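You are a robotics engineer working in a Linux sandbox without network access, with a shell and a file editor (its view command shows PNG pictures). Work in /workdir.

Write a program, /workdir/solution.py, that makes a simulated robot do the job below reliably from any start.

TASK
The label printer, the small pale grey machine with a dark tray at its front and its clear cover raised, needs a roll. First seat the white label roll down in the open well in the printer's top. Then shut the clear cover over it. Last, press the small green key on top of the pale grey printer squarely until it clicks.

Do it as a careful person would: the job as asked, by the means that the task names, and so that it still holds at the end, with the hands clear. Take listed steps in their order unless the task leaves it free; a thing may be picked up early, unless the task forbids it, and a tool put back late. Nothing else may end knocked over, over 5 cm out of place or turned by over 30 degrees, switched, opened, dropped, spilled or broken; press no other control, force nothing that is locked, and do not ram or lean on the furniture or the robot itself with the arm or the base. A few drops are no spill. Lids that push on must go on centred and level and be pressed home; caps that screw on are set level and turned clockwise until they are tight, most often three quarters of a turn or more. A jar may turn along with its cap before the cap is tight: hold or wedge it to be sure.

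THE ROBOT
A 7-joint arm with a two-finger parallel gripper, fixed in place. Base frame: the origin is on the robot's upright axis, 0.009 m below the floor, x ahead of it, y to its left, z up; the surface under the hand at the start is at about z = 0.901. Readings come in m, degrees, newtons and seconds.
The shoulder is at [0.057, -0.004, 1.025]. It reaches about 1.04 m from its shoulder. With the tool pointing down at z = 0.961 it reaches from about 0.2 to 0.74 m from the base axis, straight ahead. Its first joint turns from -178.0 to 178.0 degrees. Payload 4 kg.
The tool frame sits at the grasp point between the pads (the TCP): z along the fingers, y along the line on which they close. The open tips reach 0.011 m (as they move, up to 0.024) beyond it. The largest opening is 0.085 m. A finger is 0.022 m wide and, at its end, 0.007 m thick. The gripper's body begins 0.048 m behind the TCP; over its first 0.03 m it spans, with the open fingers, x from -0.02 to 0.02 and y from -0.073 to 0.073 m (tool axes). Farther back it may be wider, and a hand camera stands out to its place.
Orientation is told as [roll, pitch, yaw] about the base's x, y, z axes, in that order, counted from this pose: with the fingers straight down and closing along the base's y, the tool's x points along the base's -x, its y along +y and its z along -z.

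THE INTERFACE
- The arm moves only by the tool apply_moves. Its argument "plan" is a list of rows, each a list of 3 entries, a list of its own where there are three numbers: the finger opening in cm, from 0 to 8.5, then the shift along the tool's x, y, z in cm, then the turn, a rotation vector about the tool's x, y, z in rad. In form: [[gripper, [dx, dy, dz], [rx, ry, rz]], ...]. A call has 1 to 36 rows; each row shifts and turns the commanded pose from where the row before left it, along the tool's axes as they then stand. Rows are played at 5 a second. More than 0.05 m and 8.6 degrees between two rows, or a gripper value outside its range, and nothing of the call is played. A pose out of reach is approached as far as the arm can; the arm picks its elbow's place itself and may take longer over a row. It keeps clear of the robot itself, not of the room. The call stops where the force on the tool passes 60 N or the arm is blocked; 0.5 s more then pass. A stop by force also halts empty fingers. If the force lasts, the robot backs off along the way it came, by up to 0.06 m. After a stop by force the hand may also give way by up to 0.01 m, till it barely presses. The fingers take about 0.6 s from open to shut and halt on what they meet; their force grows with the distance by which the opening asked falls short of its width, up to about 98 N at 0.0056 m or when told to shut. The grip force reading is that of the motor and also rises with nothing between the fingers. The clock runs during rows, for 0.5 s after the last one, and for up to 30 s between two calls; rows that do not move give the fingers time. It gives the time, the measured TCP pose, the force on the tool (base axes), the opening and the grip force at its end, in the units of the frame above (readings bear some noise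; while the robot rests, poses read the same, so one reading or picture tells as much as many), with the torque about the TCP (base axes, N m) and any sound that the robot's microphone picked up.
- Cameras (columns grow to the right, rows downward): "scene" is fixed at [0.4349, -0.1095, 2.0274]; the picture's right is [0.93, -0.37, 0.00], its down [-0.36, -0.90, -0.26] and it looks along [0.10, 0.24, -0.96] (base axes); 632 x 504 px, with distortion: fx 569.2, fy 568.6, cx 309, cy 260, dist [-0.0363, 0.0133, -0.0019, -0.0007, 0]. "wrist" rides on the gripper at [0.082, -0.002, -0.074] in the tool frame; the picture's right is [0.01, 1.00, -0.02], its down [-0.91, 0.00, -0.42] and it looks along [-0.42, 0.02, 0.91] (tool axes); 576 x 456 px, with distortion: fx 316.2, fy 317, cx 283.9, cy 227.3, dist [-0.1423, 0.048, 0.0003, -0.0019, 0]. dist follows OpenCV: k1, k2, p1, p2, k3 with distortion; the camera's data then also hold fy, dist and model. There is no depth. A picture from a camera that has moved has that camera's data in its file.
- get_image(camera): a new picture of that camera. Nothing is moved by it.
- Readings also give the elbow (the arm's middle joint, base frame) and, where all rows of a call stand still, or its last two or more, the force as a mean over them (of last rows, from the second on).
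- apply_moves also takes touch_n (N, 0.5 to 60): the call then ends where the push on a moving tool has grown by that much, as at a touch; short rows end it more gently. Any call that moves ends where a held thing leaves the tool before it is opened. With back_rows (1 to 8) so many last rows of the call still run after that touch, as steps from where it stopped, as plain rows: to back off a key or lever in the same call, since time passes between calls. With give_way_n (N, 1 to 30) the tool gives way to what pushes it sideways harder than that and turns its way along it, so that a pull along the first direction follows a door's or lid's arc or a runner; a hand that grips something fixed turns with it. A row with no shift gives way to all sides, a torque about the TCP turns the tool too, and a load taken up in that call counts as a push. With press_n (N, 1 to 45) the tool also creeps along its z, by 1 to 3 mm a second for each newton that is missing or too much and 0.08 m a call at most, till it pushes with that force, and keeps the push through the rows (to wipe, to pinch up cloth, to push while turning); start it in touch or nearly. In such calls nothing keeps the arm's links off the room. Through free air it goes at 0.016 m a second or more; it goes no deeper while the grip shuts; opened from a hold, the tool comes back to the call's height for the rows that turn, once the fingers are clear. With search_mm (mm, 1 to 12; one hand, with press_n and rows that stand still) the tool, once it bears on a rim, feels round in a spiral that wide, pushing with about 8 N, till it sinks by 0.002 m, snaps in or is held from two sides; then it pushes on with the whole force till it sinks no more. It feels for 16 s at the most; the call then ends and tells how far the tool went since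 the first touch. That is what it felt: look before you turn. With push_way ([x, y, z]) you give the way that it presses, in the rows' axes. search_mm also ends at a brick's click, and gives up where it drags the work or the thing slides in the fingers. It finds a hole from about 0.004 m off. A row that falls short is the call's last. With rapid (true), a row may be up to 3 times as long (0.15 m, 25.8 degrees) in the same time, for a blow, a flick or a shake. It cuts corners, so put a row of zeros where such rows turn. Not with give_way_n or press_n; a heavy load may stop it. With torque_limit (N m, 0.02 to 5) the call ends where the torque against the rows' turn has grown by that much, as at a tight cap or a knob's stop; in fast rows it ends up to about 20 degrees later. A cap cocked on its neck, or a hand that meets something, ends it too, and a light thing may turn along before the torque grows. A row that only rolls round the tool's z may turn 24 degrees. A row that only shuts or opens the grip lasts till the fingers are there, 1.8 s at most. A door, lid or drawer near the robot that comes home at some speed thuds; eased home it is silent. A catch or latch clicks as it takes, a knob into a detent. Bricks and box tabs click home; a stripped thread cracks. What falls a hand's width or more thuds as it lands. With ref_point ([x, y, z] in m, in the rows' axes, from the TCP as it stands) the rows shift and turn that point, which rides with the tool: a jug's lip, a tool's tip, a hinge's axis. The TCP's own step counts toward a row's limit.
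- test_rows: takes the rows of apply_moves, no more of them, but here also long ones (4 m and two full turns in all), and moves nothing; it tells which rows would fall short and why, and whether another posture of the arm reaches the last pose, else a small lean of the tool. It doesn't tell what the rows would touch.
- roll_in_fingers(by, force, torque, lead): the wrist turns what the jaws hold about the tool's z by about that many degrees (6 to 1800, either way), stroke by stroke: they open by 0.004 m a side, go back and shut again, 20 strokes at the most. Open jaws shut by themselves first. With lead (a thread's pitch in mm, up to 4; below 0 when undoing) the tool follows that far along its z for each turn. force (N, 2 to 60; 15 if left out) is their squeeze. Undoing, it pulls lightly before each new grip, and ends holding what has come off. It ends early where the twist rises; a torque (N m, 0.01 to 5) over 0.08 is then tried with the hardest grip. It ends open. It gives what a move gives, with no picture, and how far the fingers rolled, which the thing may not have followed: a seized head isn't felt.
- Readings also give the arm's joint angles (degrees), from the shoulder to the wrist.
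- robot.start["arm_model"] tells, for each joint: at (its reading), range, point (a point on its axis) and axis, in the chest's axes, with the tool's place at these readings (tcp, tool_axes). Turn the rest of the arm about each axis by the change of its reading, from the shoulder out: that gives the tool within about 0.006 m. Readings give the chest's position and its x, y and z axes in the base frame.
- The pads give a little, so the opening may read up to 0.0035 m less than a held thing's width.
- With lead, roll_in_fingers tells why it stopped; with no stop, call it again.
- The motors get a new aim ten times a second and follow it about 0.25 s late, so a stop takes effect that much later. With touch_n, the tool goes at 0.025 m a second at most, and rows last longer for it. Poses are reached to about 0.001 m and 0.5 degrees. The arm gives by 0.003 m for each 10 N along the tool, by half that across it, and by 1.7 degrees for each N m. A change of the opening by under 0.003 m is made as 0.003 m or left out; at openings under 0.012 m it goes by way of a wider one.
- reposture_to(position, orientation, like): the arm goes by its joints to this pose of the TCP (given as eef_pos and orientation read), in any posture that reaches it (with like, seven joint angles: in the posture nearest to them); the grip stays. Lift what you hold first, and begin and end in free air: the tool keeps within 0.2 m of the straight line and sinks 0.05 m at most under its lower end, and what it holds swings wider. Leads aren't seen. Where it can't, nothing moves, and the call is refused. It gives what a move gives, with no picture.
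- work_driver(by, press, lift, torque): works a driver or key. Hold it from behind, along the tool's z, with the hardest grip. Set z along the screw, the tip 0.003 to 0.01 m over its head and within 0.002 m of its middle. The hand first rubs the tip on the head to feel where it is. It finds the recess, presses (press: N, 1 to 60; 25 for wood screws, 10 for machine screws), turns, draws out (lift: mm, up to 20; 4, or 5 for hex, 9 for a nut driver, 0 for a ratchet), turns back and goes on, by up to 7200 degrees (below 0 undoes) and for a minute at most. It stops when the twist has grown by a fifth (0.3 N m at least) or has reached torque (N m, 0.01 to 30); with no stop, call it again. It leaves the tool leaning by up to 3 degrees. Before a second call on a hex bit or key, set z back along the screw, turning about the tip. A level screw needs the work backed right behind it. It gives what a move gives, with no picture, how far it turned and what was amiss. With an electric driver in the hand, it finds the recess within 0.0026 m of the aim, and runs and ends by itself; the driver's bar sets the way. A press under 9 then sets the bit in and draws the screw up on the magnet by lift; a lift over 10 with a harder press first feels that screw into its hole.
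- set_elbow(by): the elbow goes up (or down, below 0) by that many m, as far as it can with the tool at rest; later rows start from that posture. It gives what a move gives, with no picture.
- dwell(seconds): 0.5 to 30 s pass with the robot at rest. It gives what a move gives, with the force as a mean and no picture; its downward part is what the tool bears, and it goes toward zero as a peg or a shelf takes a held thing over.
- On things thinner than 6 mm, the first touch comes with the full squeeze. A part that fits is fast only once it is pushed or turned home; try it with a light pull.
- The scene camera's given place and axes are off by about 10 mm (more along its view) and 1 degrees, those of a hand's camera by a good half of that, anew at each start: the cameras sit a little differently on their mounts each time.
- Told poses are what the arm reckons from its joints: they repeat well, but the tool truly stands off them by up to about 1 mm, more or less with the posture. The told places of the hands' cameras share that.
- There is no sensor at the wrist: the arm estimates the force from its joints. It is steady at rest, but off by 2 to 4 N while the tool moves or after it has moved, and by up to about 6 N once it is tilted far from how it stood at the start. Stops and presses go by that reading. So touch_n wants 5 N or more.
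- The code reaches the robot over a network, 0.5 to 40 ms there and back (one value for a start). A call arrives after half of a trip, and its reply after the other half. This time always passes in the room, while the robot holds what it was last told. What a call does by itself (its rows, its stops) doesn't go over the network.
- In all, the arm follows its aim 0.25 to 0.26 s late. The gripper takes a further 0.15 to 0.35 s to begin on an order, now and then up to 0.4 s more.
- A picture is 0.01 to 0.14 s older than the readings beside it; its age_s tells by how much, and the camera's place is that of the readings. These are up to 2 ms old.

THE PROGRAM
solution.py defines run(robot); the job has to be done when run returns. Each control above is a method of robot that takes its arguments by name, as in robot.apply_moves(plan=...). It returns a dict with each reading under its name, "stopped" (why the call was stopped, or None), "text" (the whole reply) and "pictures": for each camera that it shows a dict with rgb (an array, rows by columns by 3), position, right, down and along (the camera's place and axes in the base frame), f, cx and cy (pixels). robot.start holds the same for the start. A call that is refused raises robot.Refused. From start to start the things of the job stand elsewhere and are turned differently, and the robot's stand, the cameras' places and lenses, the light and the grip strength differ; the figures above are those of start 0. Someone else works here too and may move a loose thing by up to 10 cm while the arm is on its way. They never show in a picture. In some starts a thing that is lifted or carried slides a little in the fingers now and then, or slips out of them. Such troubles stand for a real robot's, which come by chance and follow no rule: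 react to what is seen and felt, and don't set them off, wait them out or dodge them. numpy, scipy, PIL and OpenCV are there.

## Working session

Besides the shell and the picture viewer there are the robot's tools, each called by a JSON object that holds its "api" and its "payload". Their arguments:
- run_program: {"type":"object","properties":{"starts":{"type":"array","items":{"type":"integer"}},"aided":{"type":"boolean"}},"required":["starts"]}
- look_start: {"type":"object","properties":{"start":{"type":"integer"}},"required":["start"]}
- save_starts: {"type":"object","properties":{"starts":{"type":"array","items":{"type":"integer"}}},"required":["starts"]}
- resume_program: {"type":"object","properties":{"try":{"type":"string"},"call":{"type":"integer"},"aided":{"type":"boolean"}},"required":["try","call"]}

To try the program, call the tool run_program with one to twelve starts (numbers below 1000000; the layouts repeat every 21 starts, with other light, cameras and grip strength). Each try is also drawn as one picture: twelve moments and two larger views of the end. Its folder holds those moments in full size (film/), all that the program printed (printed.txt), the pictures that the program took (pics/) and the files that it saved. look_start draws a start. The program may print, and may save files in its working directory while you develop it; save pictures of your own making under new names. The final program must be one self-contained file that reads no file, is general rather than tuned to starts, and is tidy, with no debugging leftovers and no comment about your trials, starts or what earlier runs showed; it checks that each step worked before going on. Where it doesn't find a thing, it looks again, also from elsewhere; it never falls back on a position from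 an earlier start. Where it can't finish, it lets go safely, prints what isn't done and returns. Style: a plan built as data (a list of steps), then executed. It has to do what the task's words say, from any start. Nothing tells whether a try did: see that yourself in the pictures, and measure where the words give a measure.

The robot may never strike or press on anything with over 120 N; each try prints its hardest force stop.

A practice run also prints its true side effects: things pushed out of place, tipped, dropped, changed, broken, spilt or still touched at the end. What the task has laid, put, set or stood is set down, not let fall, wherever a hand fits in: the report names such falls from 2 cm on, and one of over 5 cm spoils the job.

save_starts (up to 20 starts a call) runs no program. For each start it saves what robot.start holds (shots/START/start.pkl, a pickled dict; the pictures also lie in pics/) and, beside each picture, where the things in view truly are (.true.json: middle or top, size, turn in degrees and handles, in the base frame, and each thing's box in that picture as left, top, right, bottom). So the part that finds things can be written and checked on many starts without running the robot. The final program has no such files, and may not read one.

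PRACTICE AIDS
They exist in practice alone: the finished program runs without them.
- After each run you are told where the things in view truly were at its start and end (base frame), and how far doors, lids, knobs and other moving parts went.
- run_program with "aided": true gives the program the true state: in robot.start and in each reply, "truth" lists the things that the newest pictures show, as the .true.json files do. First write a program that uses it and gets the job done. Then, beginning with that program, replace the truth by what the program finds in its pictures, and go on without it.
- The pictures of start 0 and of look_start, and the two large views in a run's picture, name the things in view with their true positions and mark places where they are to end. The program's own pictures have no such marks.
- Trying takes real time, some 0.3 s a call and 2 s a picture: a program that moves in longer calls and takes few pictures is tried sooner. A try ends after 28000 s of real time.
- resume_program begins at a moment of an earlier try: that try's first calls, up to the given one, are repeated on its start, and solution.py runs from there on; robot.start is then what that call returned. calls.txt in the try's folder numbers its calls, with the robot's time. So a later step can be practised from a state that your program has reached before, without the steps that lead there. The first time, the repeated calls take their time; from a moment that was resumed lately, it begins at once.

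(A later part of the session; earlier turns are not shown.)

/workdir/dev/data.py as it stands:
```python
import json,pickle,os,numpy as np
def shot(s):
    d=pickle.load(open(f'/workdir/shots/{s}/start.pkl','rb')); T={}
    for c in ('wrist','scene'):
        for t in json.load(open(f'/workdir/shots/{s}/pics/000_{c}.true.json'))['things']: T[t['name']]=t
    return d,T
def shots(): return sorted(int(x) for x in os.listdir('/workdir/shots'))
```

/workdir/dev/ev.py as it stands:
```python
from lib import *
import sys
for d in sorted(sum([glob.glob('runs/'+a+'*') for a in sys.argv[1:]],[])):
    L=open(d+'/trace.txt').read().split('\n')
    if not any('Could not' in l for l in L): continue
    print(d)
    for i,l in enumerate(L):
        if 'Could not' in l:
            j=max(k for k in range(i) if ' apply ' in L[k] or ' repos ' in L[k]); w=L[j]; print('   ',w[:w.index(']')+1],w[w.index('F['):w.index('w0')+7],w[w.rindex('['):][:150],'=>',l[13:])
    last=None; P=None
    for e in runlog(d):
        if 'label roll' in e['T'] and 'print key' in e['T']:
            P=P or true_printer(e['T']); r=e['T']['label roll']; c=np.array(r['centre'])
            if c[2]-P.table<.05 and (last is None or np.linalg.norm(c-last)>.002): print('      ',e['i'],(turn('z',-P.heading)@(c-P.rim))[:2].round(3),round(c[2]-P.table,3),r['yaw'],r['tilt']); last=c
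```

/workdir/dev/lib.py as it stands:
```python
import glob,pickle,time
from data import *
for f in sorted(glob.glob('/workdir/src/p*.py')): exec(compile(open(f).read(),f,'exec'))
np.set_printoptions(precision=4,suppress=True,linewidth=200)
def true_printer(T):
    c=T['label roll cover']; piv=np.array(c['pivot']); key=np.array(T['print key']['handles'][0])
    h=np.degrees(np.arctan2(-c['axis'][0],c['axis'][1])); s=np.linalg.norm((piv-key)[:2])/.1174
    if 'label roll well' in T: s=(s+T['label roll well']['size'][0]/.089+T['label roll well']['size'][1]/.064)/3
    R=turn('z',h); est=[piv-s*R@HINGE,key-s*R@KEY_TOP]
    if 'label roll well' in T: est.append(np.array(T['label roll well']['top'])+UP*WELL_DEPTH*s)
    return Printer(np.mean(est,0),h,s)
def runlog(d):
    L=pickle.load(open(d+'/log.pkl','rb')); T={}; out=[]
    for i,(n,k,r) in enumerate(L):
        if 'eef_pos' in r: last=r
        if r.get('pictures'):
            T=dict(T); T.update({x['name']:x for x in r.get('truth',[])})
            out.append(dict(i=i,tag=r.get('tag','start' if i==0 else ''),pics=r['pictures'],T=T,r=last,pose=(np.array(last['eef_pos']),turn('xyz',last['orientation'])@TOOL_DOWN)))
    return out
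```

{"api": "run_program", "payload": {"starts": [54,55,56,57,58,59,60,61,21,22,23,24], "aided": true}}

```text
start 54: the program ran to its end; ended at 110 s after 76 calls; force stops 0; side effects: none; picture: runs/013_start54/film.png
truly, at the start (base frame, m): label roll middle [0.388, -0.095, 0.813], turned 138.0 degrees; label roll well top [0.749, -0.122, 0.827], turned -95.0 degrees; label roll cover middle [0.8, -0.127, 0.92], turned to 96.4 degrees (shut 0.0, open 100.0); print key middle [0.685, -0.149, 0.884], slid to -0.0 (shut 0.0, open 0.003); guest shampoo bottle middle [0.416, -0.178, 0.825], turned -135.0 degrees; guest shower gel bottle middle [0.456, -0.143, 0.825], turned -98.0 degrees; guest shampoo bottle middle [0.525, -0.155, 0.825], turned -93.0 degrees; guest tray middle [0.502, -0.305, 0.798], turned -95.0 degrees; guest shower gel bottle middle [0.519, -0.112, 0.825], turned -94.0 degrees; wrapped lavender soap middle [0.437, -0.02, 0.795], turned -135.0 degrees
truly, at the end (base frame, m): label roll middle [0.746, -0.121, 0.852], turned 85.0 degrees; label roll well top [0.749, -0.122, 0.827], turned -95.0 degrees; label roll cover middle [0.749, -0.122, 0.891], turned to -0.0 degrees (shut 0.0, open 100.0); print key middle [0.685, -0.149, 0.884], slid to -0.0 (shut 0.0, open 0.003); guest shower gel bottle middle [0.519, -0.112, 0.825], turned -94.0 degrees; guest shampoo bottle middle [0.525, -0.155, 0.825], turned -93.0 degrees; dental kit box middle [0.584, -0.117, 0.797], turned 83.0 degrees; label printer middle [0.704, -0.118, 0.835], turned -95.0 degrees; wrapped lavender soap middle [0.535, -0.053, 0.795], turned 86.0 degrees; guest shower gel bottle middle [0.456, -0.143, 0.825], turned -98.0 degrees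; card write key middle [0.726, 0.024, 0.824], slid to -0.0 (shut 0.0, open 0.003); guest shampoo bottle middle [0.416, -0.178, 0.825], turned -135.0 degrees; door key card middle [0.547, 0.041, 0.789], turned -91.0 degrees; door key card middle [0.604, 0.049, 0.789], turned -101.0 degrees; wrapped lavender soap middle [0.437, -0.02, 0.795], turned -135.0 degrees; door key card middle [0.487, 0.054, 0.789], turned -97.0 degrees
truly, parts that move: label roll cover turns from 0 (shut) to 100 (open) degrees: 96.4 at the start, -0 to 96.5 on the way, -0 at the end; print key slides from 0 (shut) to 3 (open) mm: -0 at the start, -0 to 2.8 on the way, -0 at the end; card write key slides from 0 (shut) to 3 (open) mm: -0 at the start, -0 to -0 on the way, -0 at the end; flat number dial turns from 0 (shut) to 180 (open) degrees: 60 at the start, 60 to 60 on the way, 60 at the end; uv box lid turns from 0 (shut) to 92 (open) degrees: -0 at the start, -0 to -0 on the way, -0 at the end
Could not pick up the roll: the hand met something on its way down
Done: the roll is seated, the cover is shut and the key has clicked.

start 55: the program ran to its end; ended at 110 s after 84 calls; force stops 0; side effects: none; picture: runs/013_start55/film.png
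truly, at the start (base frame, m): label roll middle [0.356, -0.056, 0.852], turned -77.0 degrees; label roll well top [0.747, -0.069, 0.866], turned -95.0 degrees; label roll cover middle [0.797, -0.073, 0.965], turned to 90.5 degrees (shut 0.0, open 100.0); print key middle [0.68, -0.097, 0.926], slid to -0.0 (shut 0.0, open 0.003); rechargeable cell middle [0.535, 0.269, 0.85], turned -95.0 degrees; rechargeable cell middle [0.538, 0.308, 0.85], turned -95.0 degrees; rechargeable cell middle [0.541, 0.347, 0.85], turned -95.0 degrees; rechargeable cell middle [0.544, 0.385, 0.85], turned -95.0 degrees; door key card middle [0.473, 0.113, 0.826], turned -97.0 degrees; door key card middle [0.529, 0.107, 0.826], turned -92.0 degrees; wrapped lavender soap middle [0.437, 0.008, 0.833], turned -121.0 degrees; changeover card middle [0.536, 0.512, 0.826], turned -92.0 degrees; wrapped lavender soap middle [0.523, 0.003, 0.848], turned -94.0 degrees; door key card middle [0.606, 0.09, 0.826], turned -93.0 degrees
truly, at the end (base frame, m): label roll middle [0.744, -0.069, 0.893], turned -95.0 degrees; label roll well top [0.747, -0.069, 0.866], turned -95.0 degrees; label roll cover middle [0.747, -0.069, 0.933], turned to -0.0 degrees (shut 0.0, open 100.0); print key middle [0.68, -0.097, 0.926], slid to -0.0 (shut 0.0, open 0.003); guest shower gel bottle middle [0.507, -0.059, 0.868], turned -94.0 degrees; guest shampoo bottle middle [0.502, -0.105, 0.868], turned -99.0 degrees; dental kit box middle [0.574, -0.064, 0.835], turned -97.0 degrees; wrapped lavender soap middle [0.523, 0.003, 0.848], turned -94.0 degrees; label printer middle [0.7, -0.065, 0.874], turned -95.0 degrees; guest shower gel bottle middle [0.458, -0.054, 0.868], turned -96.0 degrees; guest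 shampoo bottle middle [0.454, -0.103, 0.868], turned -91.0 degrees; card write key middle [0.723, 0.084, 0.863], slid to -0.0 (shut 0.0, open 0.003); door key card middle [0.606, 0.09, 0.826], turned -93.0 degrees; wrapped lavender soap middle [0.437, 0.008, 0.833], turned -121.0 degrees; door key card middle [0.529, 0.107, 0.826], turned -92.0 degrees; door key card middle [0.473, 0.113, 0.826], turned -97.0 degrees
truly, parts that move: label roll cover turns from 0 (shut) to 100 (open) degrees: 90.5 at the start, -0 to 90.5 on the way, -0 at the end; print key slides from 0 (shut) to 3 (open) mm: -0 at the start, -0 to 2.9 on the way, -0 at the end; card write key slides from 0 (shut) to 3 (open) mm: -0 at the start, -0 to -0 on the way, -0 at the end; flat number dial turns from 0 (shut) to 180 (open) degrees: 60 at the start, 60 to 60 on the way, 60 at the end; uv box lid turns from 0 (shut) to 92 (open) degrees: -0 at the start, -0 to -0 on the way, -0 at the end; flat one key fob turns from -100 (shut) to 100 (open) degrees: 0 at the start, 0 to 0 on the way, 0 at the end
Could not pick up the roll: the roll is no longer where it was seen
Could not pick up the roll: the roll is no longer where it was seen
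Done: the roll is seated, the cover is shut and the key has clicked.

start 56: the program ran to its end; ended at 128 s after 84 calls; force stops 0; side effects: none; picture: runs/013_start56/film.png
truly, at the start (base frame, m): label roll middle [0.437, 0.023, 0.849], turned -153.0 degrees; label roll well top [0.802, -0.026, 0.863], turned -94.0 degrees; label roll cover middle [0.851, -0.029, 0.96], turned to 91.2 degrees (shut 0.0, open 100.0); print key middle [0.737, -0.055, 0.922], slid to -0.0 (shut 0.0, open 0.003); rechargeable cell middle [0.586, 0.304, 0.847], turned -94.0 degrees; rechargeable cell middle [0.589, 0.342, 0.847], turned -94.0 degrees; door key card middle [0.528, 0.149, 0.824], turned -96.0 degrees; rechargeable cell middle [0.592, 0.38, 0.847], turned -94.0 degrees; rechargeable cell middle [0.594, 0.418, 0.847], turned -94.0 degrees; door key card middle [0.583, 0.153, 0.824], turned -94.0 degrees; wrapped lavender soap middle [0.522, 0.046, 0.831], turned -94.0 degrees
truly, at the end (base frame, m): label roll middle [0.799, -0.025, 0.89], turned -94.0 degrees; label roll well top [0.802, -0.026, 0.863], turned -94.0 degrees; label roll cover middle [0.802, -0.026, 0.929], turned to -0.0 degrees (shut 0.0, open 100.0); print key middle [0.737, -0.055, 0.922], slid to -0.0 (shut 0.0, open 0.003); guest shower gel bottle middle [0.565, -0.021, 0.86], turned -93.0 degrees; guest shampoo bottle middle [0.561, -0.066, 0.86], turned -98.0 degrees; dental kit box middle [0.631, -0.024, 0.832], turned -96.0 degrees; label printer middle [0.756, -0.023, 0.871], turned -94.0 degrees; guest shower gel bottle middle [0.517, -0.016, 0.86], turned -95.0 degrees; wrapped lavender soap middle [0.58, 0.041, 0.831], turned -92.0 degrees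; guest shampoo bottle middle [0.513, -0.065, 0.86], turned -90.0 degrees; wrapped lavender soap middle [0.522, 0.046, 0.831], turned -94.0 degrees; card write key middle [0.775, 0.124, 0.86], slid to -0.0 (shut 0.0, open 0.003); door key card middle [0.643, 0.131, 0.824], turned -92.0 degrees; door key card middle [0.583, 0.153, 0.824], turned -94.0 degrees; door key card middle [0.528, 0.149, 0.824], turned -96.0 degrees
truly, parts that move: label roll cover turns from 0 (shut) to 100 (open) degrees: 91.2 at the start, -0 to 91.3 on the way, -0 at the end; print key slides from 0 (shut) to 3 (open) mm: -0 at the start, -0 to 2.9 on the way, -0 at the end; card write key slides from 0 (shut) to 3 (open) mm: -0 at the start, -0 to -0 on the way, -0 at the end; flat number dial turns from 0 (shut) to 180 (open) degrees: 60 at the start, 60 to 60 on the way, 60 at the end; uv box lid turns from 0 (shut) to 92 (open) degrees: -0 at the start, -0 to -0 on the way, -0 at the end
Could not pick up the roll: the roll has slipped out of the fingers
Done: the roll is seated, the cover is shut and the key has clicked.

start 57: the program ran to its end; ended at 120 s after 85 calls; force stops 0; side effects: none; picture: runs/013_start57/film.png
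truly, at the start (base frame, m): label roll middle [0.336, -0.015, 0.851], turned 154.0 degrees; label roll well top [0.75, -0.027, 0.866], turned -89.0 degrees; label roll cover middle [0.798, -0.026, 0.964], turned to 88.7 degrees (shut 0.0, open 100.0); print key middle [0.687, -0.062, 0.925], slid to -0.0 (shut 0.0, open 0.003); wrapped lavender soap middle [0.428, 0.018, 0.848], turned -130.0 degrees; door key card middle [0.458, 0.125, 0.826], turned -91.0 degrees; guest shower gel bottle middle [0.404, -0.048, 0.862], turned -58.0 degrees; door key card middle [0.515, 0.117, 0.826], turned -84.0 degrees; wrapped lavender soap middle [0.521, 0.034, 0.833], turned -67.0 degrees; rechargeable cell middle [0.503, 0.286, 0.849], turned -89.0 degrees; guest shower gel bottle middle [0.51, -0.043, 0.862], turned -87.0 degrees; guest shampoo bottle middle [0.462, -0.093, 0.862], turned -84.0 degrees; rechargeable cell middle [0.502, 0.325, 0.849], turned -89.0 degrees; door key card middle [0.575, 0.114, 0.826], turned -86.0 degrees; guest shampoo bottle middle [0.522, -0.095, 0.862], turned -83.0 degrees; rechargeable cell middle [0.501, 0.363, 0.849], turned -89.0 degrees
truly, at the end (base frame, m): label roll middle [0.748, -0.027, 0.893], turned 91.0 degrees; label roll well top [0.75, -0.027, 0.866], turned -89.0 degrees; label roll cover middle [0.75, -0.027, 0.932], turned to -0.0 degrees (shut 0.0, open 100.0); print key middle [0.687, -0.062, 0.925], slid to -0.0 (shut 0.0, open 0.003); guest shower gel bottle middle [0.51, -0.043, 0.862], turned -87.0 degrees; guest shampoo bottle middle [0.522, -0.095, 0.862], turned -83.0 degrees; dental kit box middle [0.578, -0.041, 0.835], turned -91.0 degrees; label printer middle [0.703, -0.028, 0.873], turned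 -89.0 degrees; wrapped lavender soap middle [0.521, 0.034, 0.833], turned -67.0 degrees; guest shampoo bottle middle [0.462, -0.093, 0.862], turned -84.0 degrees; wrapped lavender soap middle [0.428, 0.018, 0.848], turned -130.0 degrees; door key card middle [0.575, 0.114, 0.826], turned -86.0 degrees; guest shower gel bottle middle [0.404, -0.048, 0.862], turned -58.0 degrees; card write key middle [0.709, 0.122, 0.862], slid to -0.0 (shut 0.0, open 0.003); door key card middle [0.515, 0.117, 0.826], turned -84.0 degrees; door key card middle [0.458, 0.125, 0.826], turned -91.0 degrees
truly, parts that move: label roll cover turns from 0 (shut) to 100 (open) degrees: 88.7 at the start, -0 to 88.7 on the way, -0 at the end; print key slides from 0 (shut) to 3 (open) mm: -0 at the start, -0 to 2.9 on the way, -0 at the end; card write key slides from 0 (shut) to 3 (open) mm: -0 at the start, -0 to -0 on the way, -0 at the end; uv box lid turns from 0 (shut) to 92 (open) degrees: -0 at the start, -0 to -0 on the way, -0 at the end; flat number dial turns from 0 (shut) to 180 (open) degrees: 60 at the start, 60 to 60 on the way, 60 at the end
Could not free the roll's ends: the roll is no longer where it was seen
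Done: the roll is seated, the cover is shut and the key has clicked.

start 58: the program ran to its end; ended at 98 s after 68 calls; force stops 0; side effects: none; picture: runs/013_start58/film.png
truly, at the start (base frame, m): label roll middle [0.377, -0.002, 0.853], turned 2.0 degrees; label roll well top [0.79, -0.005, 0.867], turned -89.0 degrees; label roll cover middle [0.841, -0.004, 0.963], turned to 92.4 degrees (shut 0.0, open 100.0); print key middle [0.728, -0.039, 0.926], slid to -0.0 (shut 0.0, open 0.003); guest shower gel bottle middle [0.47, -0.021, 0.865], turned -80.0 degrees; guest shampoo bottle middle [0.506, -0.068, 0.865], turned -85.0 degrees; guest shampoo bottle middle [0.554, -0.065, 0.865], turned -93.0 degrees; guest shower gel bottle middle [0.554, -0.02, 0.865], turned -88.0 degrees; wrapped lavender soap middle [0.485, 0.042, 0.834], turned -62.0 degrees; wrapped lavender soap middle [0.562, 0.064, 0.834], turned -74.0 degrees; door key card middle [0.503, 0.146, 0.827], turned -91.0 degrees; dental kit box middle [0.621, -0.018, 0.837], turned -91.0 degrees; guest tray middle [0.558, -0.219, 0.837], turned -89.0 degrees; door key card middle [0.56, 0.133, 0.827], turned -84.0 degrees
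truly, at the end (base frame, m): label roll middle [0.788, -0.004, 0.893], turned 91.0 degrees; label roll well top [0.79, -0.004, 0.867], turned -89.0 degrees; label roll cover middle [0.791, -0.004, 0.933], turned to -0.0 degrees (shut 0.0, open 100.0); print key middle [0.728, -0.039, 0.926], slid to -0.0 (shut 0.0, open 0.003); guest shower gel bottle middle [0.554, -0.02, 0.865], turned -88.0 degrees; guest shampoo bottle middle [0.554, -0.065, 0.865], turned -93.0 degrees; dental kit box middle [0.621, -0.018, 0.837], turned -91.0 degrees; label printer middle [0.744, -0.005, 0.874], turned -89.0 degrees; guest shampoo bottle middle [0.506, -0.068, 0.865], turned -85.0 degrees; wrapped lavender soap middle [0.562, 0.064, 0.834], turned -74.0 degrees; guest shower gel bottle middle [0.47, -0.021, 0.865], turned -80.0 degrees; card write key middle [0.751, 0.142, 0.864], slid to -0.0 (shut 0.0, open 0.003); wrapped lavender soap middle [0.485, 0.042, 0.834], turned -62.0 degrees; door key card middle [0.634, 0.149, 0.827], turned -85.0 degrees; door key card middle [0.56, 0.133, 0.827], turned -84.0 degrees; door key card middle [0.503, 0.146, 0.827], turned -91.0 degrees
truly, parts that move: label roll cover turns from 0 (shut) to 100 (open) degrees: 92.4 at the start, -0 to 92.5 on the way, -0 at the end; print key slides from 0 (shut) to 3 (open) mm: -0 at the start, -0 to 2.9 on the way, -0 at the end; card write key slides from 0 (shut) to 3 (open) mm: -0 at the start, -0 to -0 on the way, -0 at the end; flat number dial turns from 0 (shut) to 180 (open) degrees: 60 at the start, 60 to 60 on the way, 60 at the end; uv box lid turns from 0 (shut) to 92 (open) degrees: -0 at the start, -0 to -0 on the way, -0 at the end
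Done: the roll is seated, the cover is shut and the key has clicked.

start 59: the program ran to its end; ended at 91 s after 66 calls; force stops 0; side effects: none; picture: runs/013_start59/film.png
truly, at the start (base frame, m): label roll middle [0.366, 0.014, 0.964], turned -41.0 degrees; label roll cover middle [0.863, 0.067, 1.09], turned to 89.2 degrees (shut 0.0, open 100.0); print key middle [0.742, 0.014, 1.047], slid to -0.0 (shut 0.0, open 0.003); wrapped lavender soap middle [0.452, 0.069, 0.96], turned -76.0 degrees; door key card middle [0.468, 0.198, 0.935], turned -86.0 degrees; guest shower gel bottle middle [0.464, -0.016, 0.982], turned -44.0 degrees; wrapped lavender soap middle [0.517, 0.115, 0.943], turned -63.0 degrees; door key card middle [0.542, 0.208, 0.935], turned -83.0 degrees; guest shower gel bottle middle [0.544, 0.017, 0.982], turned -82.0 degrees; rechargeable cell middle [0.501, 0.383, 0.962], turned -83.0 degrees; guest shampoo bottle middle [0.442, -0.075, 0.982], turned -99.0 degrees; guest shampoo bottle middle [0.522, -0.05, 0.982], turned -84.0 degrees; rechargeable cell middle [0.496, 0.426, 0.962], turned -83.0 degrees; door key card middle [0.602, 0.223, 0.935], turned -82.0 degrees
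truly, at the end (base frame, m): label roll middle [0.805, 0.059, 1.01], turned -84.0 degrees; label roll cover middle [0.809, 0.059, 1.055], turned to -0.0 degrees (shut 0.0, open 100.0); print key middle [0.742, 0.014, 1.047], slid to -0.0 (shut 0.0, open 0.003); guest shower gel bottle middle [0.544, 0.017, 0.982], turned -82.0 degrees; dental kit box middle [0.619, 0.027, 0.945], turned -85.0 degrees; label printer middle [0.757, 0.054, 0.989], turned -84.0 degrees; guest shampoo bottle middle [0.522, -0.05, 0.982], turned -84.0 degrees; guest shower gel bottle middle [0.464, -0.016, 0.982], turned -44.0 degrees; wrapped lavender soap middle [0.517, 0.115, 0.943], turned -63.0 degrees; wrapped lavender soap middle [0.452, 0.069, 0.96], turned -76.0 degrees; card write key middle [0.748, 0.222, 0.977], slid to -0.0 (shut 0.0, open 0.003); guest shampoo bottle middle [0.442, -0.075, 0.982], turned -99.0 degrees; door key card middle [0.602, 0.223, 0.935], turned -82.0 degrees; door key card middle [0.542, 0.208, 0.935], turned -83.0 degrees; door key card middle [0.468, 0.198, 0.935], turned -86.0 degrees; flat number dial middle [0.833, 0.235, 0.982], turned to 60.0 degrees (shut 0.0, open 180.0)
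truly, parts that move: label roll cover turns from 0 (shut) to 100 (open) degrees: 89.2 at the start, -0 to 89.2 on the way, -0 at the end; print key slides from 0 (shut) to 3 (open) mm: -0 at the start, -0 to 3.2 on the way, -0 at the end; card write key slides from 0 (shut) to 3 (open) mm: -0 at the start, -0 to -0 on the way, -0 at the end; flat number dial turns from 0 (shut) to 180 (open) degrees: 60 at the start, 60 to 60 on the way, 60 at the end; uv box lid turns from 0 (shut) to 92 (open) degrees: -0 at the start, -0 to -0 on the way, -0 at the end
Done: the roll is seated, the cover is shut and the key has clicked.

start 60: the program ran to its end; ended at 99 s after 70 calls; force stops 0; side effects: none; picture: runs/013_start60/film.png
truly, at the start (base frame, m): label roll middle [0.398, 0.016, 0.91], turned 126.0 degrees; label roll well top [0.796, -0.05, 0.926], turned -96.0 degrees; label roll cover middle [0.854, -0.056, 1.03], turned to 96.5 degrees (shut 0.0, open 100.0); print key middle [0.725, -0.079, 0.99], slid to -0.0 (shut 0.0, open 0.003); door key card middle [0.507, 0.151, 0.883], turned -98.0 degrees; rechargeable cell middle [0.576, 0.317, 0.909], turned -96.0 degrees; wrapped lavender soap middle [0.49, 0.072, 0.891], turned -55.0 degrees; rechargeable cell middle [0.581, 0.358, 0.909], turned -96.0 degrees; door key card middle [0.579, 0.145, 0.883], turned -93.0 degrees; rechargeable cell middle [0.585, 0.4, 0.909], turned -96.0 degrees; guest shower gel bottle middle [0.487, -0.028, 0.924], turned -97.0 degrees; wrapped lavender soap middle [0.558, 0.031, 0.891], turned -95.0 degrees; rechargeable cell middle [0.589, 0.441, 0.909], turned -96.0 degrees; guest shower gel bottle middle [0.54, -0.035, 0.924], turned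 -95.0 degrees; door key card middle [0.651, 0.129, 0.883], turned -92.0 degrees; guest shampoo bottle middle [0.428, -0.069, 0.924], turned -145.0 degrees
truly, at the end (base frame, m): label roll middle [0.793, -0.048, 0.955], turned 84.0 degrees; label roll cover middle [0.797, -0.05, 0.998], turned to -0.0 degrees (shut 0.0, open 100.0); print key middle [0.725, -0.079, 0.99], slid to -0.0 (shut 0.0, open 0.003); guest shower gel bottle middle [0.54, -0.035, 0.924], turned -95.0 degrees; dental kit box middle [0.612, -0.041, 0.893], turned -98.0 degrees; label printer middle [0.746, -0.045, 0.934], turned -96.0 degrees; guest shampoo bottle middle [0.511, -0.093, 0.924], turned -103.0 degrees; guest shower gel bottle middle [0.487, -0.028, 0.924], turned -97.0 degrees; wrapped lavender soap middle [0.558, 0.031, 0.891], turned -95.0 degrees; guest shampoo bottle middle [0.428, -0.069, 0.924], turned -145.0 degrees; card write key middle [0.774, 0.114, 0.923], slid to -0.0 (shut 0.0, open 0.003); wrapped lavender soap middle [0.49, 0.072, 0.891], turned -55.0 degrees; door key card middle [0.651, 0.129, 0.883], turned -92.0 degrees; door key card middle [0.579, 0.145, 0.883], turned -93.0 degrees; door key card middle [0.507, 0.151, 0.883], turned -98.0 degrees; flat number dial middle [0.857, 0.108, 0.928], turned to 60.0 degrees (shut 0.0, open 180.0)
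truly, parts that move: label roll cover turns from 0 (shut) to 100 (open) degrees: 96.5 at the start, -0 to 96.6 on the way, -0 at the end; print key slides from 0 (shut) to 3 (open) mm: -0 at the start, -0 to 3.1 on the way, -0 at the end; card write key slides from 0 (shut) to 3 (open) mm: -0 at the start, -0 to -0 on the way, -0 at the end; flat number dial turns from 0 (shut) to 180 (open) degrees: 60 at the start, 60 to 60 on the way, 60 at the end; uv box lid turns from 0 (shut) to 92 (open) degrees: -0 at the start, -0 to -0 on the way, -0 at the end
Done: the roll is seated, the cover is shut and the key has clicked.

start 61: the program ran to its end; ended at 105 s after 75 calls; force stops 0; side effects: none; picture: runs/013_start61/film.png
truly, at the start (base frame, m): label roll middle [0.372, 0.01, 0.849], turned 115.0 degrees; label roll well top [0.78, 0.013, 0.864], turned -88.0 degrees; label roll cover middle [0.828, 0.015, 0.961], turned to 88.0 degrees (shut 0.0, open 100.0); print key middle [0.718, -0.023, 0.923], slid to -0.0 (shut 0.0, open 0.003); guest shampoo bottle middle [0.448, -0.061, 0.863], turned -54.0 degrees; guest tray middle [0.55, -0.205, 0.834], turned -88.0 degrees; guest shampoo bottle middle [0.544, -0.051, 0.863], turned -92.0 degrees; guest shower gel bottle middle [0.475, -0.003, 0.863], turned -108.0 degrees; air conditioner remote middle [0.538, -0.416, 0.832], turned -68.0 degrees; guest shower gel bottle middle [0.543, -0.005, 0.863], turned -87.0 degrees; flat one key fob middle [0.594, -0.405, 0.827], turned to 0.0 degrees (shut -100.0, open 100.0); flat two key fob middle [0.634, -0.404, 0.827], turned to 0.0 degrees (shut -100.0, open 100.0); flat one key middle [0.599, -0.458, 0.825], turned -84.0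 degrees; dental kit box middle [0.61, -0.002, 0.833], turned -90.0 degrees; uv start key middle [0.735, -0.314, 0.865], slid to -0.0 (shut 0.0, open 0.003); wrapped lavender soap middle [0.446, 0.082, 0.831], turned -104.0 degrees
truly, at the end (base frame, m): label roll middle [0.778, 0.013, 0.891], turned 92.0 degrees; label roll cover middle [0.78, 0.013, 0.93], turned to -0.0 degrees (shut 0.0, open 100.0); print key middle [0.718, -0.023, 0.923], slid to -0.0 (shut 0.0, open 0.003); guest shower gel bottle middle [0.543, -0.005, 0.863], turned -87.0 degrees; guest shampoo bottle middle [0.544, -0.051, 0.863], turned -92.0 degrees; dental kit box middle [0.61, -0.002, 0.833], turned -90.0 degrees; label printer middle [0.734, 0.011, 0.871], turned -88.0 degrees; wrapped lavender soap middle [0.552, 0.057, 0.831], turned -87.0 degrees; guest shampoo bottle middle [0.448, -0.061, 0.863], turned -54.0 degrees; card write key middle [0.739, 0.16, 0.861], slid to -0.0 (shut 0.0, open 0.003); door key card middle [0.615, 0.168, 0.824], turned -84.0 degrees; door key card middle [0.552, 0.166, 0.824], turned -86.0 degrees; wrapped lavender soap middle [0.446, 0.082, 0.831], turned -104.0 degrees; door key card middle [0.49, 0.16, 0.824], turned -90.0 degrees; label printer plug middle [0.934, -0.001, 0.986], turned -88.0 degrees; flat number dial middle [0.815, 0.166, 0.865], turned to 60.0 degrees (shut 0.0, open 180.0)
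truly, parts that move: label roll cover turns from 0 (shut) to 100 (open) degrees: 88 at the start, -0 to 88 on the way, -0 at the end; print key slides from 0 (shut) to 3 (open) mm: -0 at the start, -0 to 2.9 on the way, -0 at the end; flat one key fob turns from -100 (shut) to 100 (open) degrees: 0 at the start, 0 to 0 on the way, 0 at the end; flat two key fob turns from -100 (shut) to 100 (open) degrees: 0 at the start, 0 to 0 on the way, 0 at the end; uv start key slides from 0 (shut) to 3 (open) mm: -0 at the start, -0 to -0 on the way, -0 at the end; card write key slides from 0 (shut) to 3 (open) mm: -0 at the start, -0 to -0 on the way, -0 at the end; flat number dial turns from 0 (shut) to 180 (open) degrees: 60 at the start, 60 to 60 on the way, 60 at the end; uv box lid turns from 0 (shut) to 92 (open) degrees: -0 at the start, -0 to -0 on the way, -0 at the end
Could not pick up the roll: the roll has slipped out of the fingers
Done: the roll is seated, the cover is shut and the key has clicked.

start 21: the program ran to its end; ended at 120 s after 83 calls; force stops 0; side effects: none; picture: runs/013_start21/film.png
truly, at the start (base frame, m): label roll middle [0.369, 0.075, 0.929], turned -59.0 degrees; label roll well top [0.807, 0.11, 0.945], turned -85.0 degrees; label roll cover middle [0.861, 0.114, 1.05], turned to 91.5 degrees (shut 0.0, open 100.0); print key middle [0.742, 0.067, 1.009], slid to -0.0 (shut 0.0, open 0.003); door key card middle [0.483, 0.252, 0.902], turned -87.0 degrees; rechargeable cell middle [0.52, 0.428, 0.927], turned -85.0 degrees; wrapped lavender soap middle [0.451, 0.168, 0.909], turned -140.0 degrees; rechargeable cell middle [0.516, 0.469, 0.927], turned -85.0 degrees; guest shower gel bottle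 middle [0.457, 0.087, 0.944], turned -52.0 degrees; door key card middle [0.549, 0.263, 0.902], turned -88.0 degrees; rechargeable cell middle [0.512, 0.51, 0.927], turned -85.0 degrees; wrapped lavender soap middle [0.534, 0.16, 0.909], turned -63.0 degrees; rechargeable cell middle [0.508, 0.552, 0.927], turned -85.0 degrees; guest shower gel bottle middle [0.551, 0.075, 0.944], turned -84.0 degrees; door key card middle [0.627, 0.25, 0.902], turned -89.0 degrees; guest shampoo bottle middle [0.477, 0.014, 0.944], turned -88.0 degrees
truly, at the end (base frame, m): label roll middle [0.804, 0.109, 0.974], turned -85.0 degrees; label roll cover middle [0.807, 0.109, 1.017], turned to -0.0 degrees (shut 0.0, open 100.0); print key middle [0.742, 0.067, 1.009], slid to -0.0 (shut 0.0, open 0.003); guest shower gel bottle middle [0.551, 0.075, 0.944], turned -84.0 degrees; guest shampoo bottle middle [0.555, 0.026, 0.944], turned -89.0 degrees; dental kit box middle [0.623, 0.083, 0.912], turned -87.0 degrees; label printer middle [0.756, 0.105, 0.953], turned -85.0 degrees; wrapped lavender soap middle [0.534, 0.16, 0.909], turned -63.0 degrees; guest shampoo bottle middle [0.477, 0.014, 0.944], turned -88.0 degrees; guest shower gel bottle middle [0.457, 0.087, 0.944], turned -52.0 degrees; door key card middle [0.627, 0.25, 0.902], turned -89.0 degrees; card write key middle [0.753, 0.266, 0.941], slid to -0.0 (shut 0.0, open 0.003); door key card middle [0.549, 0.263, 0.902], turned -88.0 degrees; wrapped lavender soap middle [0.451, 0.168, 0.909], turned -140.0 degrees; door key card middle [0.483, 0.252, 0.902], turned -87.0 degrees; flat number dial middle [0.835, 0.277, 0.947], turned to 60.0 degrees (shut 0.0, open 180.0)
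truly, parts that move: label roll cover turns from 0 (shut) to 100 (open) degrees: 91.5 at the start, -0 to 91.5 on the way, -0 at the end; print key slides from 0 (shut) to 3 (open) mm: -0 at the start, -0 to 3.1 on the way, -0 at the end; card write key slides from 0 (shut) to 3 (open) mm: -0 at the start, -0 to -0 on the way, -0 at the end; uv box lid turns from 0 (shut) to 92 (open) degrees: -0 at the start, -0 to -0 on the way, -0 at the end; flat number dial turns from 0 (shut) to 180 (open) degrees: 60 at the start, 60 to 60 on the way, 60 at the end
Could not pick up the roll: the roll has slipped out of the fingers
Done: the roll is seated, the cover is shut and the key has clicked.

start 22: the program ran to its end; ended at 101 s after 71 calls; force stops 0; side effects: none; picture: runs/013_start22/film.png
truly, at the start (base frame, m): label roll middle [0.372, -0.039, 0.839], turned -133.0 degrees; label roll well top [0.756, -0.052, 0.854], turned -92.0 degrees; label roll cover middle [0.81, -0.054, 0.949], turned to 97.5 degrees (shut 0.0, open 100.0); print key middle [0.691, -0.083, 0.913], slid to -0.0 (shut 0.0, open 0.003); guest shampoo bottle middle [0.443, -0.096, 0.854], turned -88.0 degrees; guest shower gel bottle middle [0.466, -0.041, 0.854], turned -94.0 degrees; guest shower gel bottle middle [0.519, -0.053, 0.854], turned -91.0 degrees; guest shampoo bottle middle [0.516, -0.098, 0.854], turned -96.0 degrees; wrapped lavender soap middle [0.442, 0.02, 0.821], turned -114.0 degrees; wrapped lavender soap middle [0.514, 0.02, 0.821], turned -77.0 degrees; door key card middle [0.478, 0.116, 0.814], turned -95.0 degrees; dental kit box middle [0.585, -0.055, 0.823], turned -94.0 degrees; door key card middle [0.538, 0.124,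 0.814], turned -86.0 degrees; guest tray middle [0.511, -0.253, 0.825], turned -92.0 degrees; door key card middle [0.607, 0.097, 0.814], turned -92.0 degrees; label printer middle [0.709, -0.05, 0.861], turned -92.0 degrees
truly, at the end (base frame, m): label roll middle [0.753, -0.052, 0.88], turned -92.0 degrees; label roll cover middle [0.756, -0.052, 0.92], turned to -0.0 degrees (shut 0.0, open 100.0); print key middle [0.691, -0.083, 0.913], slid to -0.0 (shut 0.0, open 0.003); guest shower gel bottle middle [0.519, -0.053, 0.854], turned -91.0 degrees; guest shampoo bottle middle [0.516, -0.098, 0.854], turned -96.0 degrees; dental kit box middle [0.585, -0.055, 0.823], turned -94.0 degrees; label printer middle [0.709, -0.05, 0.861], turned -92.0 degrees; guest shower gel bottle middle [0.466, -0.041, 0.854], turned -94.0 degrees; wrapped lavender soap middle [0.514, 0.02, 0.821], turned -77.0 degrees; guest shampoo bottle middle [0.443, -0.096, 0.854], turned -88.0 degrees; door key card middle [0.607, 0.097, 0.814], turned -92.0 degrees; card write key middle [0.725, 0.097, 0.851], slid to -0.0 (shut 0.0, open 0.003); wrapped lavender soap middle [0.442, 0.02, 0.821], turned -114.0 degrees; door key card middle [0.538, 0.124, 0.814], turned -86.0 degrees; door key card middle [0.478, 0.116, 0.814], turned -95.0 degrees; label printer plug middle [0.908, -0.077, 0.976], turned -92.0 degrees
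truly, parts that move: label roll cover turns from 0 (shut) to 100 (open) degrees: 97.5 at the start, -0 to 97.5 on the way, -0 at the end; print key slides from 0 (shut) to 3 (open) mm: -0 at the start, -0 to 2.9 on the way, -0 at the end; card write key slides from 0 (shut) to 3 (open) mm: -0 at the start, -0 to -0 on the way, -0 at the end; flat number dial turns from 0 (shut) to 180 (open) degrees: 60 at the start, 60 to 60 on the way, 60 at the end; uv box lid turns from 0 (shut) to 92 (open) degrees: -0 at the start, -0 to -0 on the way, -0 at the end
Done: the roll is seated, the cover is shut and the key has clicked.

start 23: the program ran to its end; ended at 110 s after 84 calls; force stops 0; side effects: none; picture: runs/013_start23/film.png
truly, at the start (base frame, m): label roll middle [0.366, 0.031, 0.863], turned -68.0 degrees; label roll cover middle [0.84, 0.046, 0.974], turned to 100.0 degrees (shut 0.0, open 100.0); print key middle [0.721, 0.008, 0.938], slid to -0.0 (shut 0.0, open 0.003); guest shower gel bottle middle [0.455, 0.026, 0.878], turned -120.0 degrees; guest shampoo bottle middle [0.496, -0.025, 0.878], turned -84.0 degrees; guest shampoo bottle middle [0.55, -0.014, 0.878], turned -85.0 degrees; guest shower gel bottle middle [0.547, 0.047, 0.878], turned -96.0 degrees; wrapped lavender soap middle [0.481, 0.108, 0.844], turned -110.0 degrees; wrapped lavender soap middle [0.554, 0.112, 0.844], turned 115.0 degrees; dental kit box middle [0.612, 0.028, 0.852], turned -90.0 degrees; guest tray middle [0.551, -0.178, 0.848], turned -88.0 degrees; door key card middle [0.489, 0.193, 0.838], turned -90.0 degrees
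truly, at the end (base frame, m): label roll middle [0.784, 0.045, 0.905], turned -88.0 degrees; label roll well top [0.784, 0.044, 0.878], turned -88.0 degrees; label roll cover middle [0.784, 0.044, 0.945], turned to -0.0 degrees (shut 0.0, open 100.0); print key middle [0.721, 0.008, 0.938], slid to -0.0 (shut 0.0, open 0.003); guest shower gel bottle middle [0.547, 0.047, 0.878], turned -96.0 degrees; guest shampoo bottle middle [0.55, -0.014, 0.878], turned -85.0 degrees; dental kit box middle [0.612, 0.028, 0.852], turned -90.0 degrees; label printer middle [0.737, 0.042, 0.886], turned -88.0 degrees; guest shampoo bottle middle [0.496, -0.025, 0.878], turned -84.0 degrees; wrapped lavender soap middle [0.554, 0.112, 0.844], turned 115.0 degrees; card write key middle [0.741, 0.193, 0.875], slid to -0.0 (shut 0.0, open 0.003); wrapped lavender soap middle [0.481, 0.108, 0.844], turned -110.0 degrees; door key card middle [0.607, 0.2, 0.838], turned -93.0 degrees; door key card middle [0.547, 0.204, 0.838], turned -88.0 degrees; door key card middle [0.489, 0.193, 0.838], turned -90.0 degrees; label printer plug middle [0.939, 0.03, 1.002], turned -88.0 degrees
truly, parts that move: label roll cover turns from 0 (shut) to 100 (open) degrees: 100 at the start, -0 to 100 on the way, -0 at the end; print key slides from 0 (shut) to 3 (open) mm: -0 at the start, -0 to 2.9 on the way, -0 at the end; card write key slides from 0 (shut) to 3 (open) mm: -0 at the start, -0 to -0 on the way, -0 at the end; flat number dial turns from 0 (shut) to 180 (open) degrees: 60 at the start, 60 to 60 on the way, 60 at the end; uv box lid turns from 0 (shut) to 92 (open) degrees: -0 at the start, -0 to -0 on the way, -0 at the end
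Could not pick up the roll: the roll is no longer where it was seen
Done: the roll is seated, the cover is shut and the key has clicked.

start 24: the program ran to its end; ended at 87 s after 64 calls; force stops 0; side effects: none; picture: runs/013_start24/film.png
truly, at the start (base frame, m): label roll middle [0.212, -0.316, 0.821], turned 127.0 degrees; label roll well top [0.485, -0.66, 0.835], turned -141.0 degrees; label roll cover middle [0.515, -0.698, 0.93], turned to 90.3 degrees (shut 0.0, open 100.0); print key middle [0.42, -0.633, 0.893], slid to -0.0 (shut 0.0, open 0.003); guest shower gel bottle middle [0.279, -0.434, 0.833], turned -125.0 degrees; guest shampoo bottle middle [0.264, -0.48, 0.833], turned -137.0 degrees; wrapped lavender soap middle [0.324, -0.39, 0.817], turned -136.0 degrees; guest shampoo bottle middle [0.295, -0.515, 0.833], turned -145.0 degrees
truly, at the end (base frame, m): label roll middle [0.484, -0.658, 0.861], turned -141.0 degrees; label roll well top [0.485, -0.66, 0.835], turned -141.0 degrees; label roll cover middle [0.485, -0.661, 0.9], turned to -0.0 degrees (shut 0.0, open 100.0); print key middle [0.42, -0.633, 0.893], slid to -0.0 (shut 0.0, open 0.003); guest shower gel bottle middle [0.33, -0.487, 0.833], turned -140.0 degrees; guest shampoo bottle middle [0.295, -0.515, 0.833], turned -145.0 degrees; dental kit box middle [0.372, -0.537, 0.804], turned -143.0 degrees; label printer middle [0.456, -0.625, 0.842], turned -141.0 degrees; guest shampoo bottle middle [0.264, -0.48, 0.833], turned -137.0 degrees; wrapped lavender soap middle [0.406, -0.429, 0.803], turned -120.0 degrees; wrapped lavender soap middle [0.324, -0.39, 0.817], turned -136.0 degrees; card write key middle [0.575, -0.541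, 0.832], slid to -0.0 (shut 0.0, open 0.003); door key card middle [0.51, -0.439, 0.796], turned -146.0 degrees; door key card middle [0.461, -0.387, 0.796], turned -143.0 degrees; door key card middle [0.427, -0.347, 0.796], turned -143.0 degrees; label printer plug middle [0.565, -0.788, 0.955], turned -141.0 degrees
truly, parts that move: label roll cover turns from 0 (shut) to 100 (open) degrees: 90.3 at the start, -0 to 90.3 on the way, -0 at the end; print key slides from 0 (shut) to 3 (open) mm: -0 at the start, -0 to 2.8 on the way, -0 at the end; card write key slides from 0 (shut) to 3 (open) mm: -0 at the start, -0 to -0 on the way, -0 at the end; flat number dial turns from 0 (shut) to 180 (open) degrees: 60 at the start, 60 to 60 on the way, 60 at the end; uv box lid turns from 0 (shut) to 92 (open) degrees: -0 at the start, -0 to -0 on the way, -0 at the end
Done: the roll is seated, the cover is shut and the key has clicked.
```

```bash
cd /workdir && python3 dev/ev.py 013; grep -h "## crowd" runs/013*/trace.txt | cut -c1-120; for s in 54 55 57; do echo == $s; grep "##\|Could" runs/013_start$s/trace.txt | cut -c1-200; done
```

```text
runs/013_start21
    25 apply 6 t40.9 [0.3729, 0.0774, 1.0848] F[0.3, -1.5, 2.1] w0.0568 ['stopped in row 6: the held thing left the tool; the commanded pose is now the measured one'] => pick up the roll: the roll has slipped out of the fingers
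       0 [-0.439  0.005] 0.028 -59.0 0
       29 [-0.439  0.007] 0.029 -58.0 5
runs/013_start23
    18 apply 10 t29.8 [0.3699, 0.033, 0.8955] F[0.4, -1.3, 0.6] w0.0724 [] => pick up the roll: the roll is no longer where it was seen
       0 [-0.418  0.004] 0.025 -68.0 0
       19 [-0.415 -0.086] 0.026 -79.0 104
runs/013_start54
    19 apply 10 t32.1 [0.3892, -0.0929, 0.8536] F[-1.0, -0.3, 0.9] w0.069  ['stopped in row 10: the force on the tool changed by as much as was asked; the commanded po'] => pick up the roll: the hand met something on its way down
       0 [-0.362 -0.005] 0.025 138.0 0
       23 [-0.406  0.049] 0.025 136.0 0
runs/013_start55
    19 apply 10 t29.6 [0.3611, -0.0553, 0.8856] F[2.5, 1.7, 2.8] w0.071  [] => pick up the roll: the roll is no longer where it was seen
    27 apply 3 t37.8 [0.3463, -0.1546, 0.984] F[0.3, 0.0, 1.3] w0.0851 [] => pick up the roll: the roll is no longer where it was seen
       0 [-0.39  -0.019] 0.027 -77.0 0
       20 [-0.396 -0.116] 0.028 -97.0 113
runs/013_start56
    26 apply 5 t44.0 [0.4386, 0.0182, 0.9788] F[-1.0, 0.2, 2.6] w0.0492 ['stopped in row 5: the held thing left the tool; the commanded pose is now the measured one'] => pick up the roll: the roll has slipped out of the fingers
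       0 [-0.368  0.023] 0.026 -153.0 0
runs/013_start57
    23 apply 11 t40.8 [0.3348, -0.0151, 0.8613] F[-1.4, -0.3, 0.2] w0.0653 [] => free the roll's ends: the roll is no longer where it was seen
       0 [-0.414  0.02 ] 0.026 154.0 0
       24 [-0.437  0.118] 0.027 52.0 139
runs/013_start61
    22 apply 5 t34.8 [0.3766, 0.0114, 1.0035] F[-1.0, -1.0, 0.8] w0.0489 ['heard: thud', 'stopped in row 5: the held thing left the tool; the commanded pose is now the measured one'] => pick up the roll: the roll has slipped out of the fingers
       0 [-0.408  0.009] 0.025 115.0 0
       25 [-0.402  0.003] 0.026 113.0 8
## crowd 2
## crowd 0 0
## crowd 2
## crowd 0 0
## crowd 3
## crowd 0 0
## crowd 0
## crowd 0
## crowd 0
## crowd 0
## crowd 0
## crowd 0
## crowd 0
## crowd 0
## crowd 4
## crowd 0 0
## crowd 4
## crowd 0 0
## crowd 2
## crowd 1 0
## crowd 0
## crowd 2
## crowd 0 0
## crowd 0
## crowd 1
## crowd 0 0
## crowd 0
## crowd 0
== 54
## printer [-1.  -0.3 -0.4  0.1 -0.5] 5 6 2.2
## roll [-0.9 -0.8  3. ] [1.0] False
## crowd 0
## roll [-1.2 -0.3  0.9] 1.0
## Could not pick up the roll: the hand met something on its way down
## roll [ 0.2 -1.4  1.9] [1.0] False
## roll [-0.1 -0.8  2.5] [1.0] False
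## crowd 0
## roll [-0.3 -0.5  1.4] 1.0
## roll [-0.3 -0.5  0.4] 1.0
## width 0.00048444757519668785
## held [-0.2 -0.  -0.2] 0.99 [ 0.0001 -0.0001 -0.0007]
## held [-0.5 -0.6 -0.1] 0.75 [ 0.001  -0.0005 -0.0012]
## printer [-1.2 -0.7 -0.4  0.1 -0.5]
## held [-0.4 -0.2 -0.7] 0.72 [-0.0001  0.0001 -0.001 ]
## release 0.008917546619726886
## printer [-1.4 -0.8 -0.4  0.1 -0.6] [1.   0.69]
## press [-2.7  0.8 18.6] [0.0017 0.0003 0.0125] 1
## printer [-1.3 -0.8 -0.4  0.1 -0.6] 1.0
## press [-1.8 -0.1 10.3] [0.0002 0.0002 0.0072] 1
## Done: the roll is seated, the cover is shut and the key has clicked.
== 55
## printer [-0.7 -0.3  3.5 -0.2 -1.2] 5 6 1.4
## roll [-0.1 -0.1  4.7] [1.0] False
## crowd 0
## roll [ 1.1 -0.   2.5] 0.57
## roll [14.4 97.   2.2] 0.06
## Could not pick up the roll: the roll is no longer where it was seen
## roll [1.3 1.  4.7] [0.94] False
## roll [-0.7 -1.1  5.1] [1.0] False
## crowd 0
## roll [-0.6  0.3 -0.6] 0.5
## Could not pick up the roll: the roll is no longer where it was seen
## roll [0.2 0.4 3.9] [1.0] False
## crowd 0
## roll [0.6 0.7 2.1] 0.74
## roll [0.7 0.4 1.6] 0.83
## width 0.0008912153350495236
## held [0.7 0.  2. ] 1.0 [ 0.0005 -0.0004 -0.0005]
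## held [0.3 0.  1.6] 0.94 [-0.     -0.0001 -0.0001]
## printer [-0.9  0.2  3.5 -0.2 -1.2]
## held [ 0.4 -0.3  1.6] 0.62 [ 0.0004 -0.0004 -0.003 ]
## held [ 0.3 -0.3  1. ] 0.61 [ 0.     -0.0001 -0.0004]
## release 0.005223665116455754
## printer [-1.  -0.2  3.5 -0.2 -1.2] [0.99 0.64]
## press [-3.2 -0.3 10. ] [0.0009 0.0001 0.0153] 1
## printer [-0.2 -0.5  3.5 -0.2 -1.2] -1.0
## press [-0.1 -0.2 10.4] [-0.0001  0.0002  0.0101] 1
## Done: the roll is seated, the cover is shut and the key has clicked.
== 57
## printer [-1.3 -0.1 -0.1  0.3 -0.3] 5 6 1.2
## roll [-0.4 -0.1  1.8] [1.0] False
## crowd 2
## crowd 1 0
## roll [-0.4 -0.1  0.4] 1.0
## roll [ 24.8 -97.3  -0.4] 0.06
## Could not free the roll's ends: the roll is no longer where it was seen
## roll [-0.2  1.6 -0.9] [0.84] False
## roll [-0.9  0.2  1.9] [1.0] False
## crowd 0
## roll [-1.3 -0.7  0.1] 1.0
## roll [-1.1 -0.8 -0.2] 1.0
## width 8.012284727115099e-05
## held [-0.8 -0.6 -0.8] 1.0 [ 0.0002 -0.0002 -0.0004]
## held [-1.  -0.4 -0.8] 0.89 [-0.     -0.      0.0003]
## printer [-1.6 -0.3 -0.1  0.3 -0.3]
## held [-0.6  0.5 -1.3] 0.78 [0.0004 0.0001 0.0002]
## release 0.012459705510164312
## printer [-1.1 -0.4 -0.1  0.3 -0.3] [1.   0.64]
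## press [-4.6 -0.7 24.3] [0.0011 0.0006 0.0134] 1
## printer [-1.2 -0.5 -0.1  0.3 -0.3] -2.0
## press [-2.  -0.5 10.1] [-0.0001  0.0001  0.008 ] 1
## Done: the roll is seated, the cover is shut and the key has clicked.
```

```bash
cd /workdir && cat dev/hook.py dev/hook2.py dev/lib.py dev/mont.py; ls runs/013_start54 runs/013_start54/pics
```

```text
import pickle as _pk
np.set_printoptions(precision=4,suppress=True,linewidth=200)
class Spy:
    def __init__(s,r): s._r=r; s.start=r.start; s.log=[('start',{},r.start)]
    def __getattr__(s,n):
        f=getattr(s._r,n)
        if n=='Refused': return f
        def g(**k):
            r=f(**k); s.log.append((n,k,r))
            if 'eef_pos' in r:
                extra=[l[:90] for l in r['text'].split('\n') if l.split(':')[0] not in ('t','eef_pos','orientation','force','ft_torque','gripper_width','grasp_force','joint angles','elbow','chest position','chest axes','mean force',"joints allow a turn about the tool's z of")]
                s.lines.append(f"{len(s.log)-1} {n[:5]} {len(k.get('plan',[]))} t{r['t']} {r['eef_pos']} {r['orientation']} F{r['force']} w{r['gripper_width']} {np.round(r['joint angles']).astype(int)} {extra}")
            else: s.lines.append(f"{len(s.log)-1} {n} {k.get('camera')}")
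            return r
        return g
    lines=[]
    def save(s):
        _pk.dump(s.log,open('log.pkl','wb')); open('trace.txt','w').write('\n'.join(s.lines)+'\n')

def true_printer(T):
    c=T['label roll cover']; piv=np.array(c['pivot']); key=np.array(T['print key']['handles'][0])
    h=np.degrees(np.arctan2(-c['axis'][0],c['axis'][1])); s=np.linalg.norm((piv-key)[:2])/.1174
    if 'label roll well' in T: s=(s+T['label roll well']['size'][0]/.089+T['label roll well']['size'][1]/.064)/3
    R=turn('z',h); est=[piv-s*R@HINGE,key-s*R@KEY_TOP]
    if 'label roll well' in T: est.append(np.array(T['label roll well']['top'])+UP*WELL_DEPTH*s)
    return Printer(np.mean(est,0),h,s)
_print=print
def print(*a):
    Spy.lines.append('## '+' '.join(map(str,a)))
    if str(a[0]).startswith(('Could','Not done','Done')): _print(*a)
def note(tag,job,x=None,*more):
    T={}
    for n,k,r in job.arm.robot.log: T.update({t['name']:t for t in r.get('truth',[]) or []})
    e=''
    try:
        if isinstance(x,Printer):
            e=tuple(x); P=true_printer(T); e=np.round(np.r_[turn('z',-P.heading)@(x.rim-P.rim)*1e3,x.heading-P.heading,100*(x.scale-P.scale)],1)
        elif isinstance(x,Roll):
            e=x.centre; e=np.round((x.centre-T['label roll']['centre'])*1e3,1)
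            if tag=='release': e=x.centre[2]-job.printer.rim[2]+.031*x.scale
        else: e=x
    except KeyError: pass
    print(tag,e,*more)
_run=run
def run(robot):
    robot=Spy(robot)
    try: _run(robot)
    finally: robot.save()
import glob,pickle,time
from data import *
for f in sorted(glob.glob('/workdir/src/p*.py')): exec(compile(open(f).read(),f,'exec'))
np.set_printoptions(precision=4,suppress=True,linewidth=200)
def true_printer(T):
    c=T['label roll cover']; piv=np.array(c['pivot']); key=np.array(T['print key']['handles'][0])
    h=np.degrees(np.arctan2(-c['axis'][0],c['axis'][1])); s=np.linalg.norm((piv-key)[:2])/.1174
    if 'label roll well' in T: s=(s+T['label roll well']['size'][0]/.089+T['label roll well']['size'][1]/.064)/3
    R=turn('z',h); est=[piv-s*R@HINGE,key-s*R@KEY_TOP]
    if 'label roll well' in T: est.append(np.array(T['label roll well']['top'])+UP*WELL_DEPTH*s)
    return Printer(np.mean(est,0),h,s)
def runlog(d):
    L=pickle.load(open(d+'/log.pkl','rb')); T={}; out=[]
    for i,(n,k,r) in enumerate(L):
        if 'eef_pos' in r: last=r
        if r.get('pictures'):
            T=dict(T); T.update({x['name']:x for x in r.get('truth',[])})
            out.append(dict(i=i,tag=r.get('tag','start' if i==0 else ''),pics=r['pictures'],T=T,r=last,pose=(np.array(last['eef_pos']),turn('xyz',last['orientation'])@TOOL_DOWN)))
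    return out
import sys
from PIL import Image
out,cols,scale=sys.argv[1],int(sys.argv[2]),float(sys.argv[3])
ims=[]
for f in sys.argv[4:]:
    if ':' in f:
        f,b=f.split(':'); im=Image.open(f).crop(tuple(map(int,b.split(','))))
    else: im=Image.open(f)
    ims.append(im.resize((int(im.width*scale),int(im.height*scale)),Image.BICUBIC))
w=max(i.width for i in ims);h=max(i.height for i in ims)
M=Image.new('RGB',(w*cols,h*((len(ims)+cols-1)//cols)))
for k,i in enumerate(ims): M.paste(i,(k%cols*w,k//cols*h))
M.save(out)
runs/013_start54:
calls.txt
film
film.png
log.pkl
pics
printed.txt
solution.py
trace.txt

runs/013_start54/pics:
000_scene.json
000_scene.png
000_wrist.json
000_wrist.png
004_wrist.json
004_wrist.png
006_wrist.json
006_wrist.png
008_wrist.json
008_wrist.png
011_wrist.json
011_wrist.png
013_wrist.json
013_wrist.png
015_wrist.json
015_wrist.png
018_wrist.json
018_wrist.png
020_wrist.json
020_wrist.png
028_wrist.json
028_wrist.png
030_wrist.json
030_wrist.png
032_wrist.json
032_wrist.png
037_wrist.json
037_wrist.png
040_wrist.json
040_wrist.png
043_wrist.json
043_wrist.png
045_wrist.json
045_wrist.png
054_wrist.json
054_wrist.png
076_wrist.json
076_wrist.png
```

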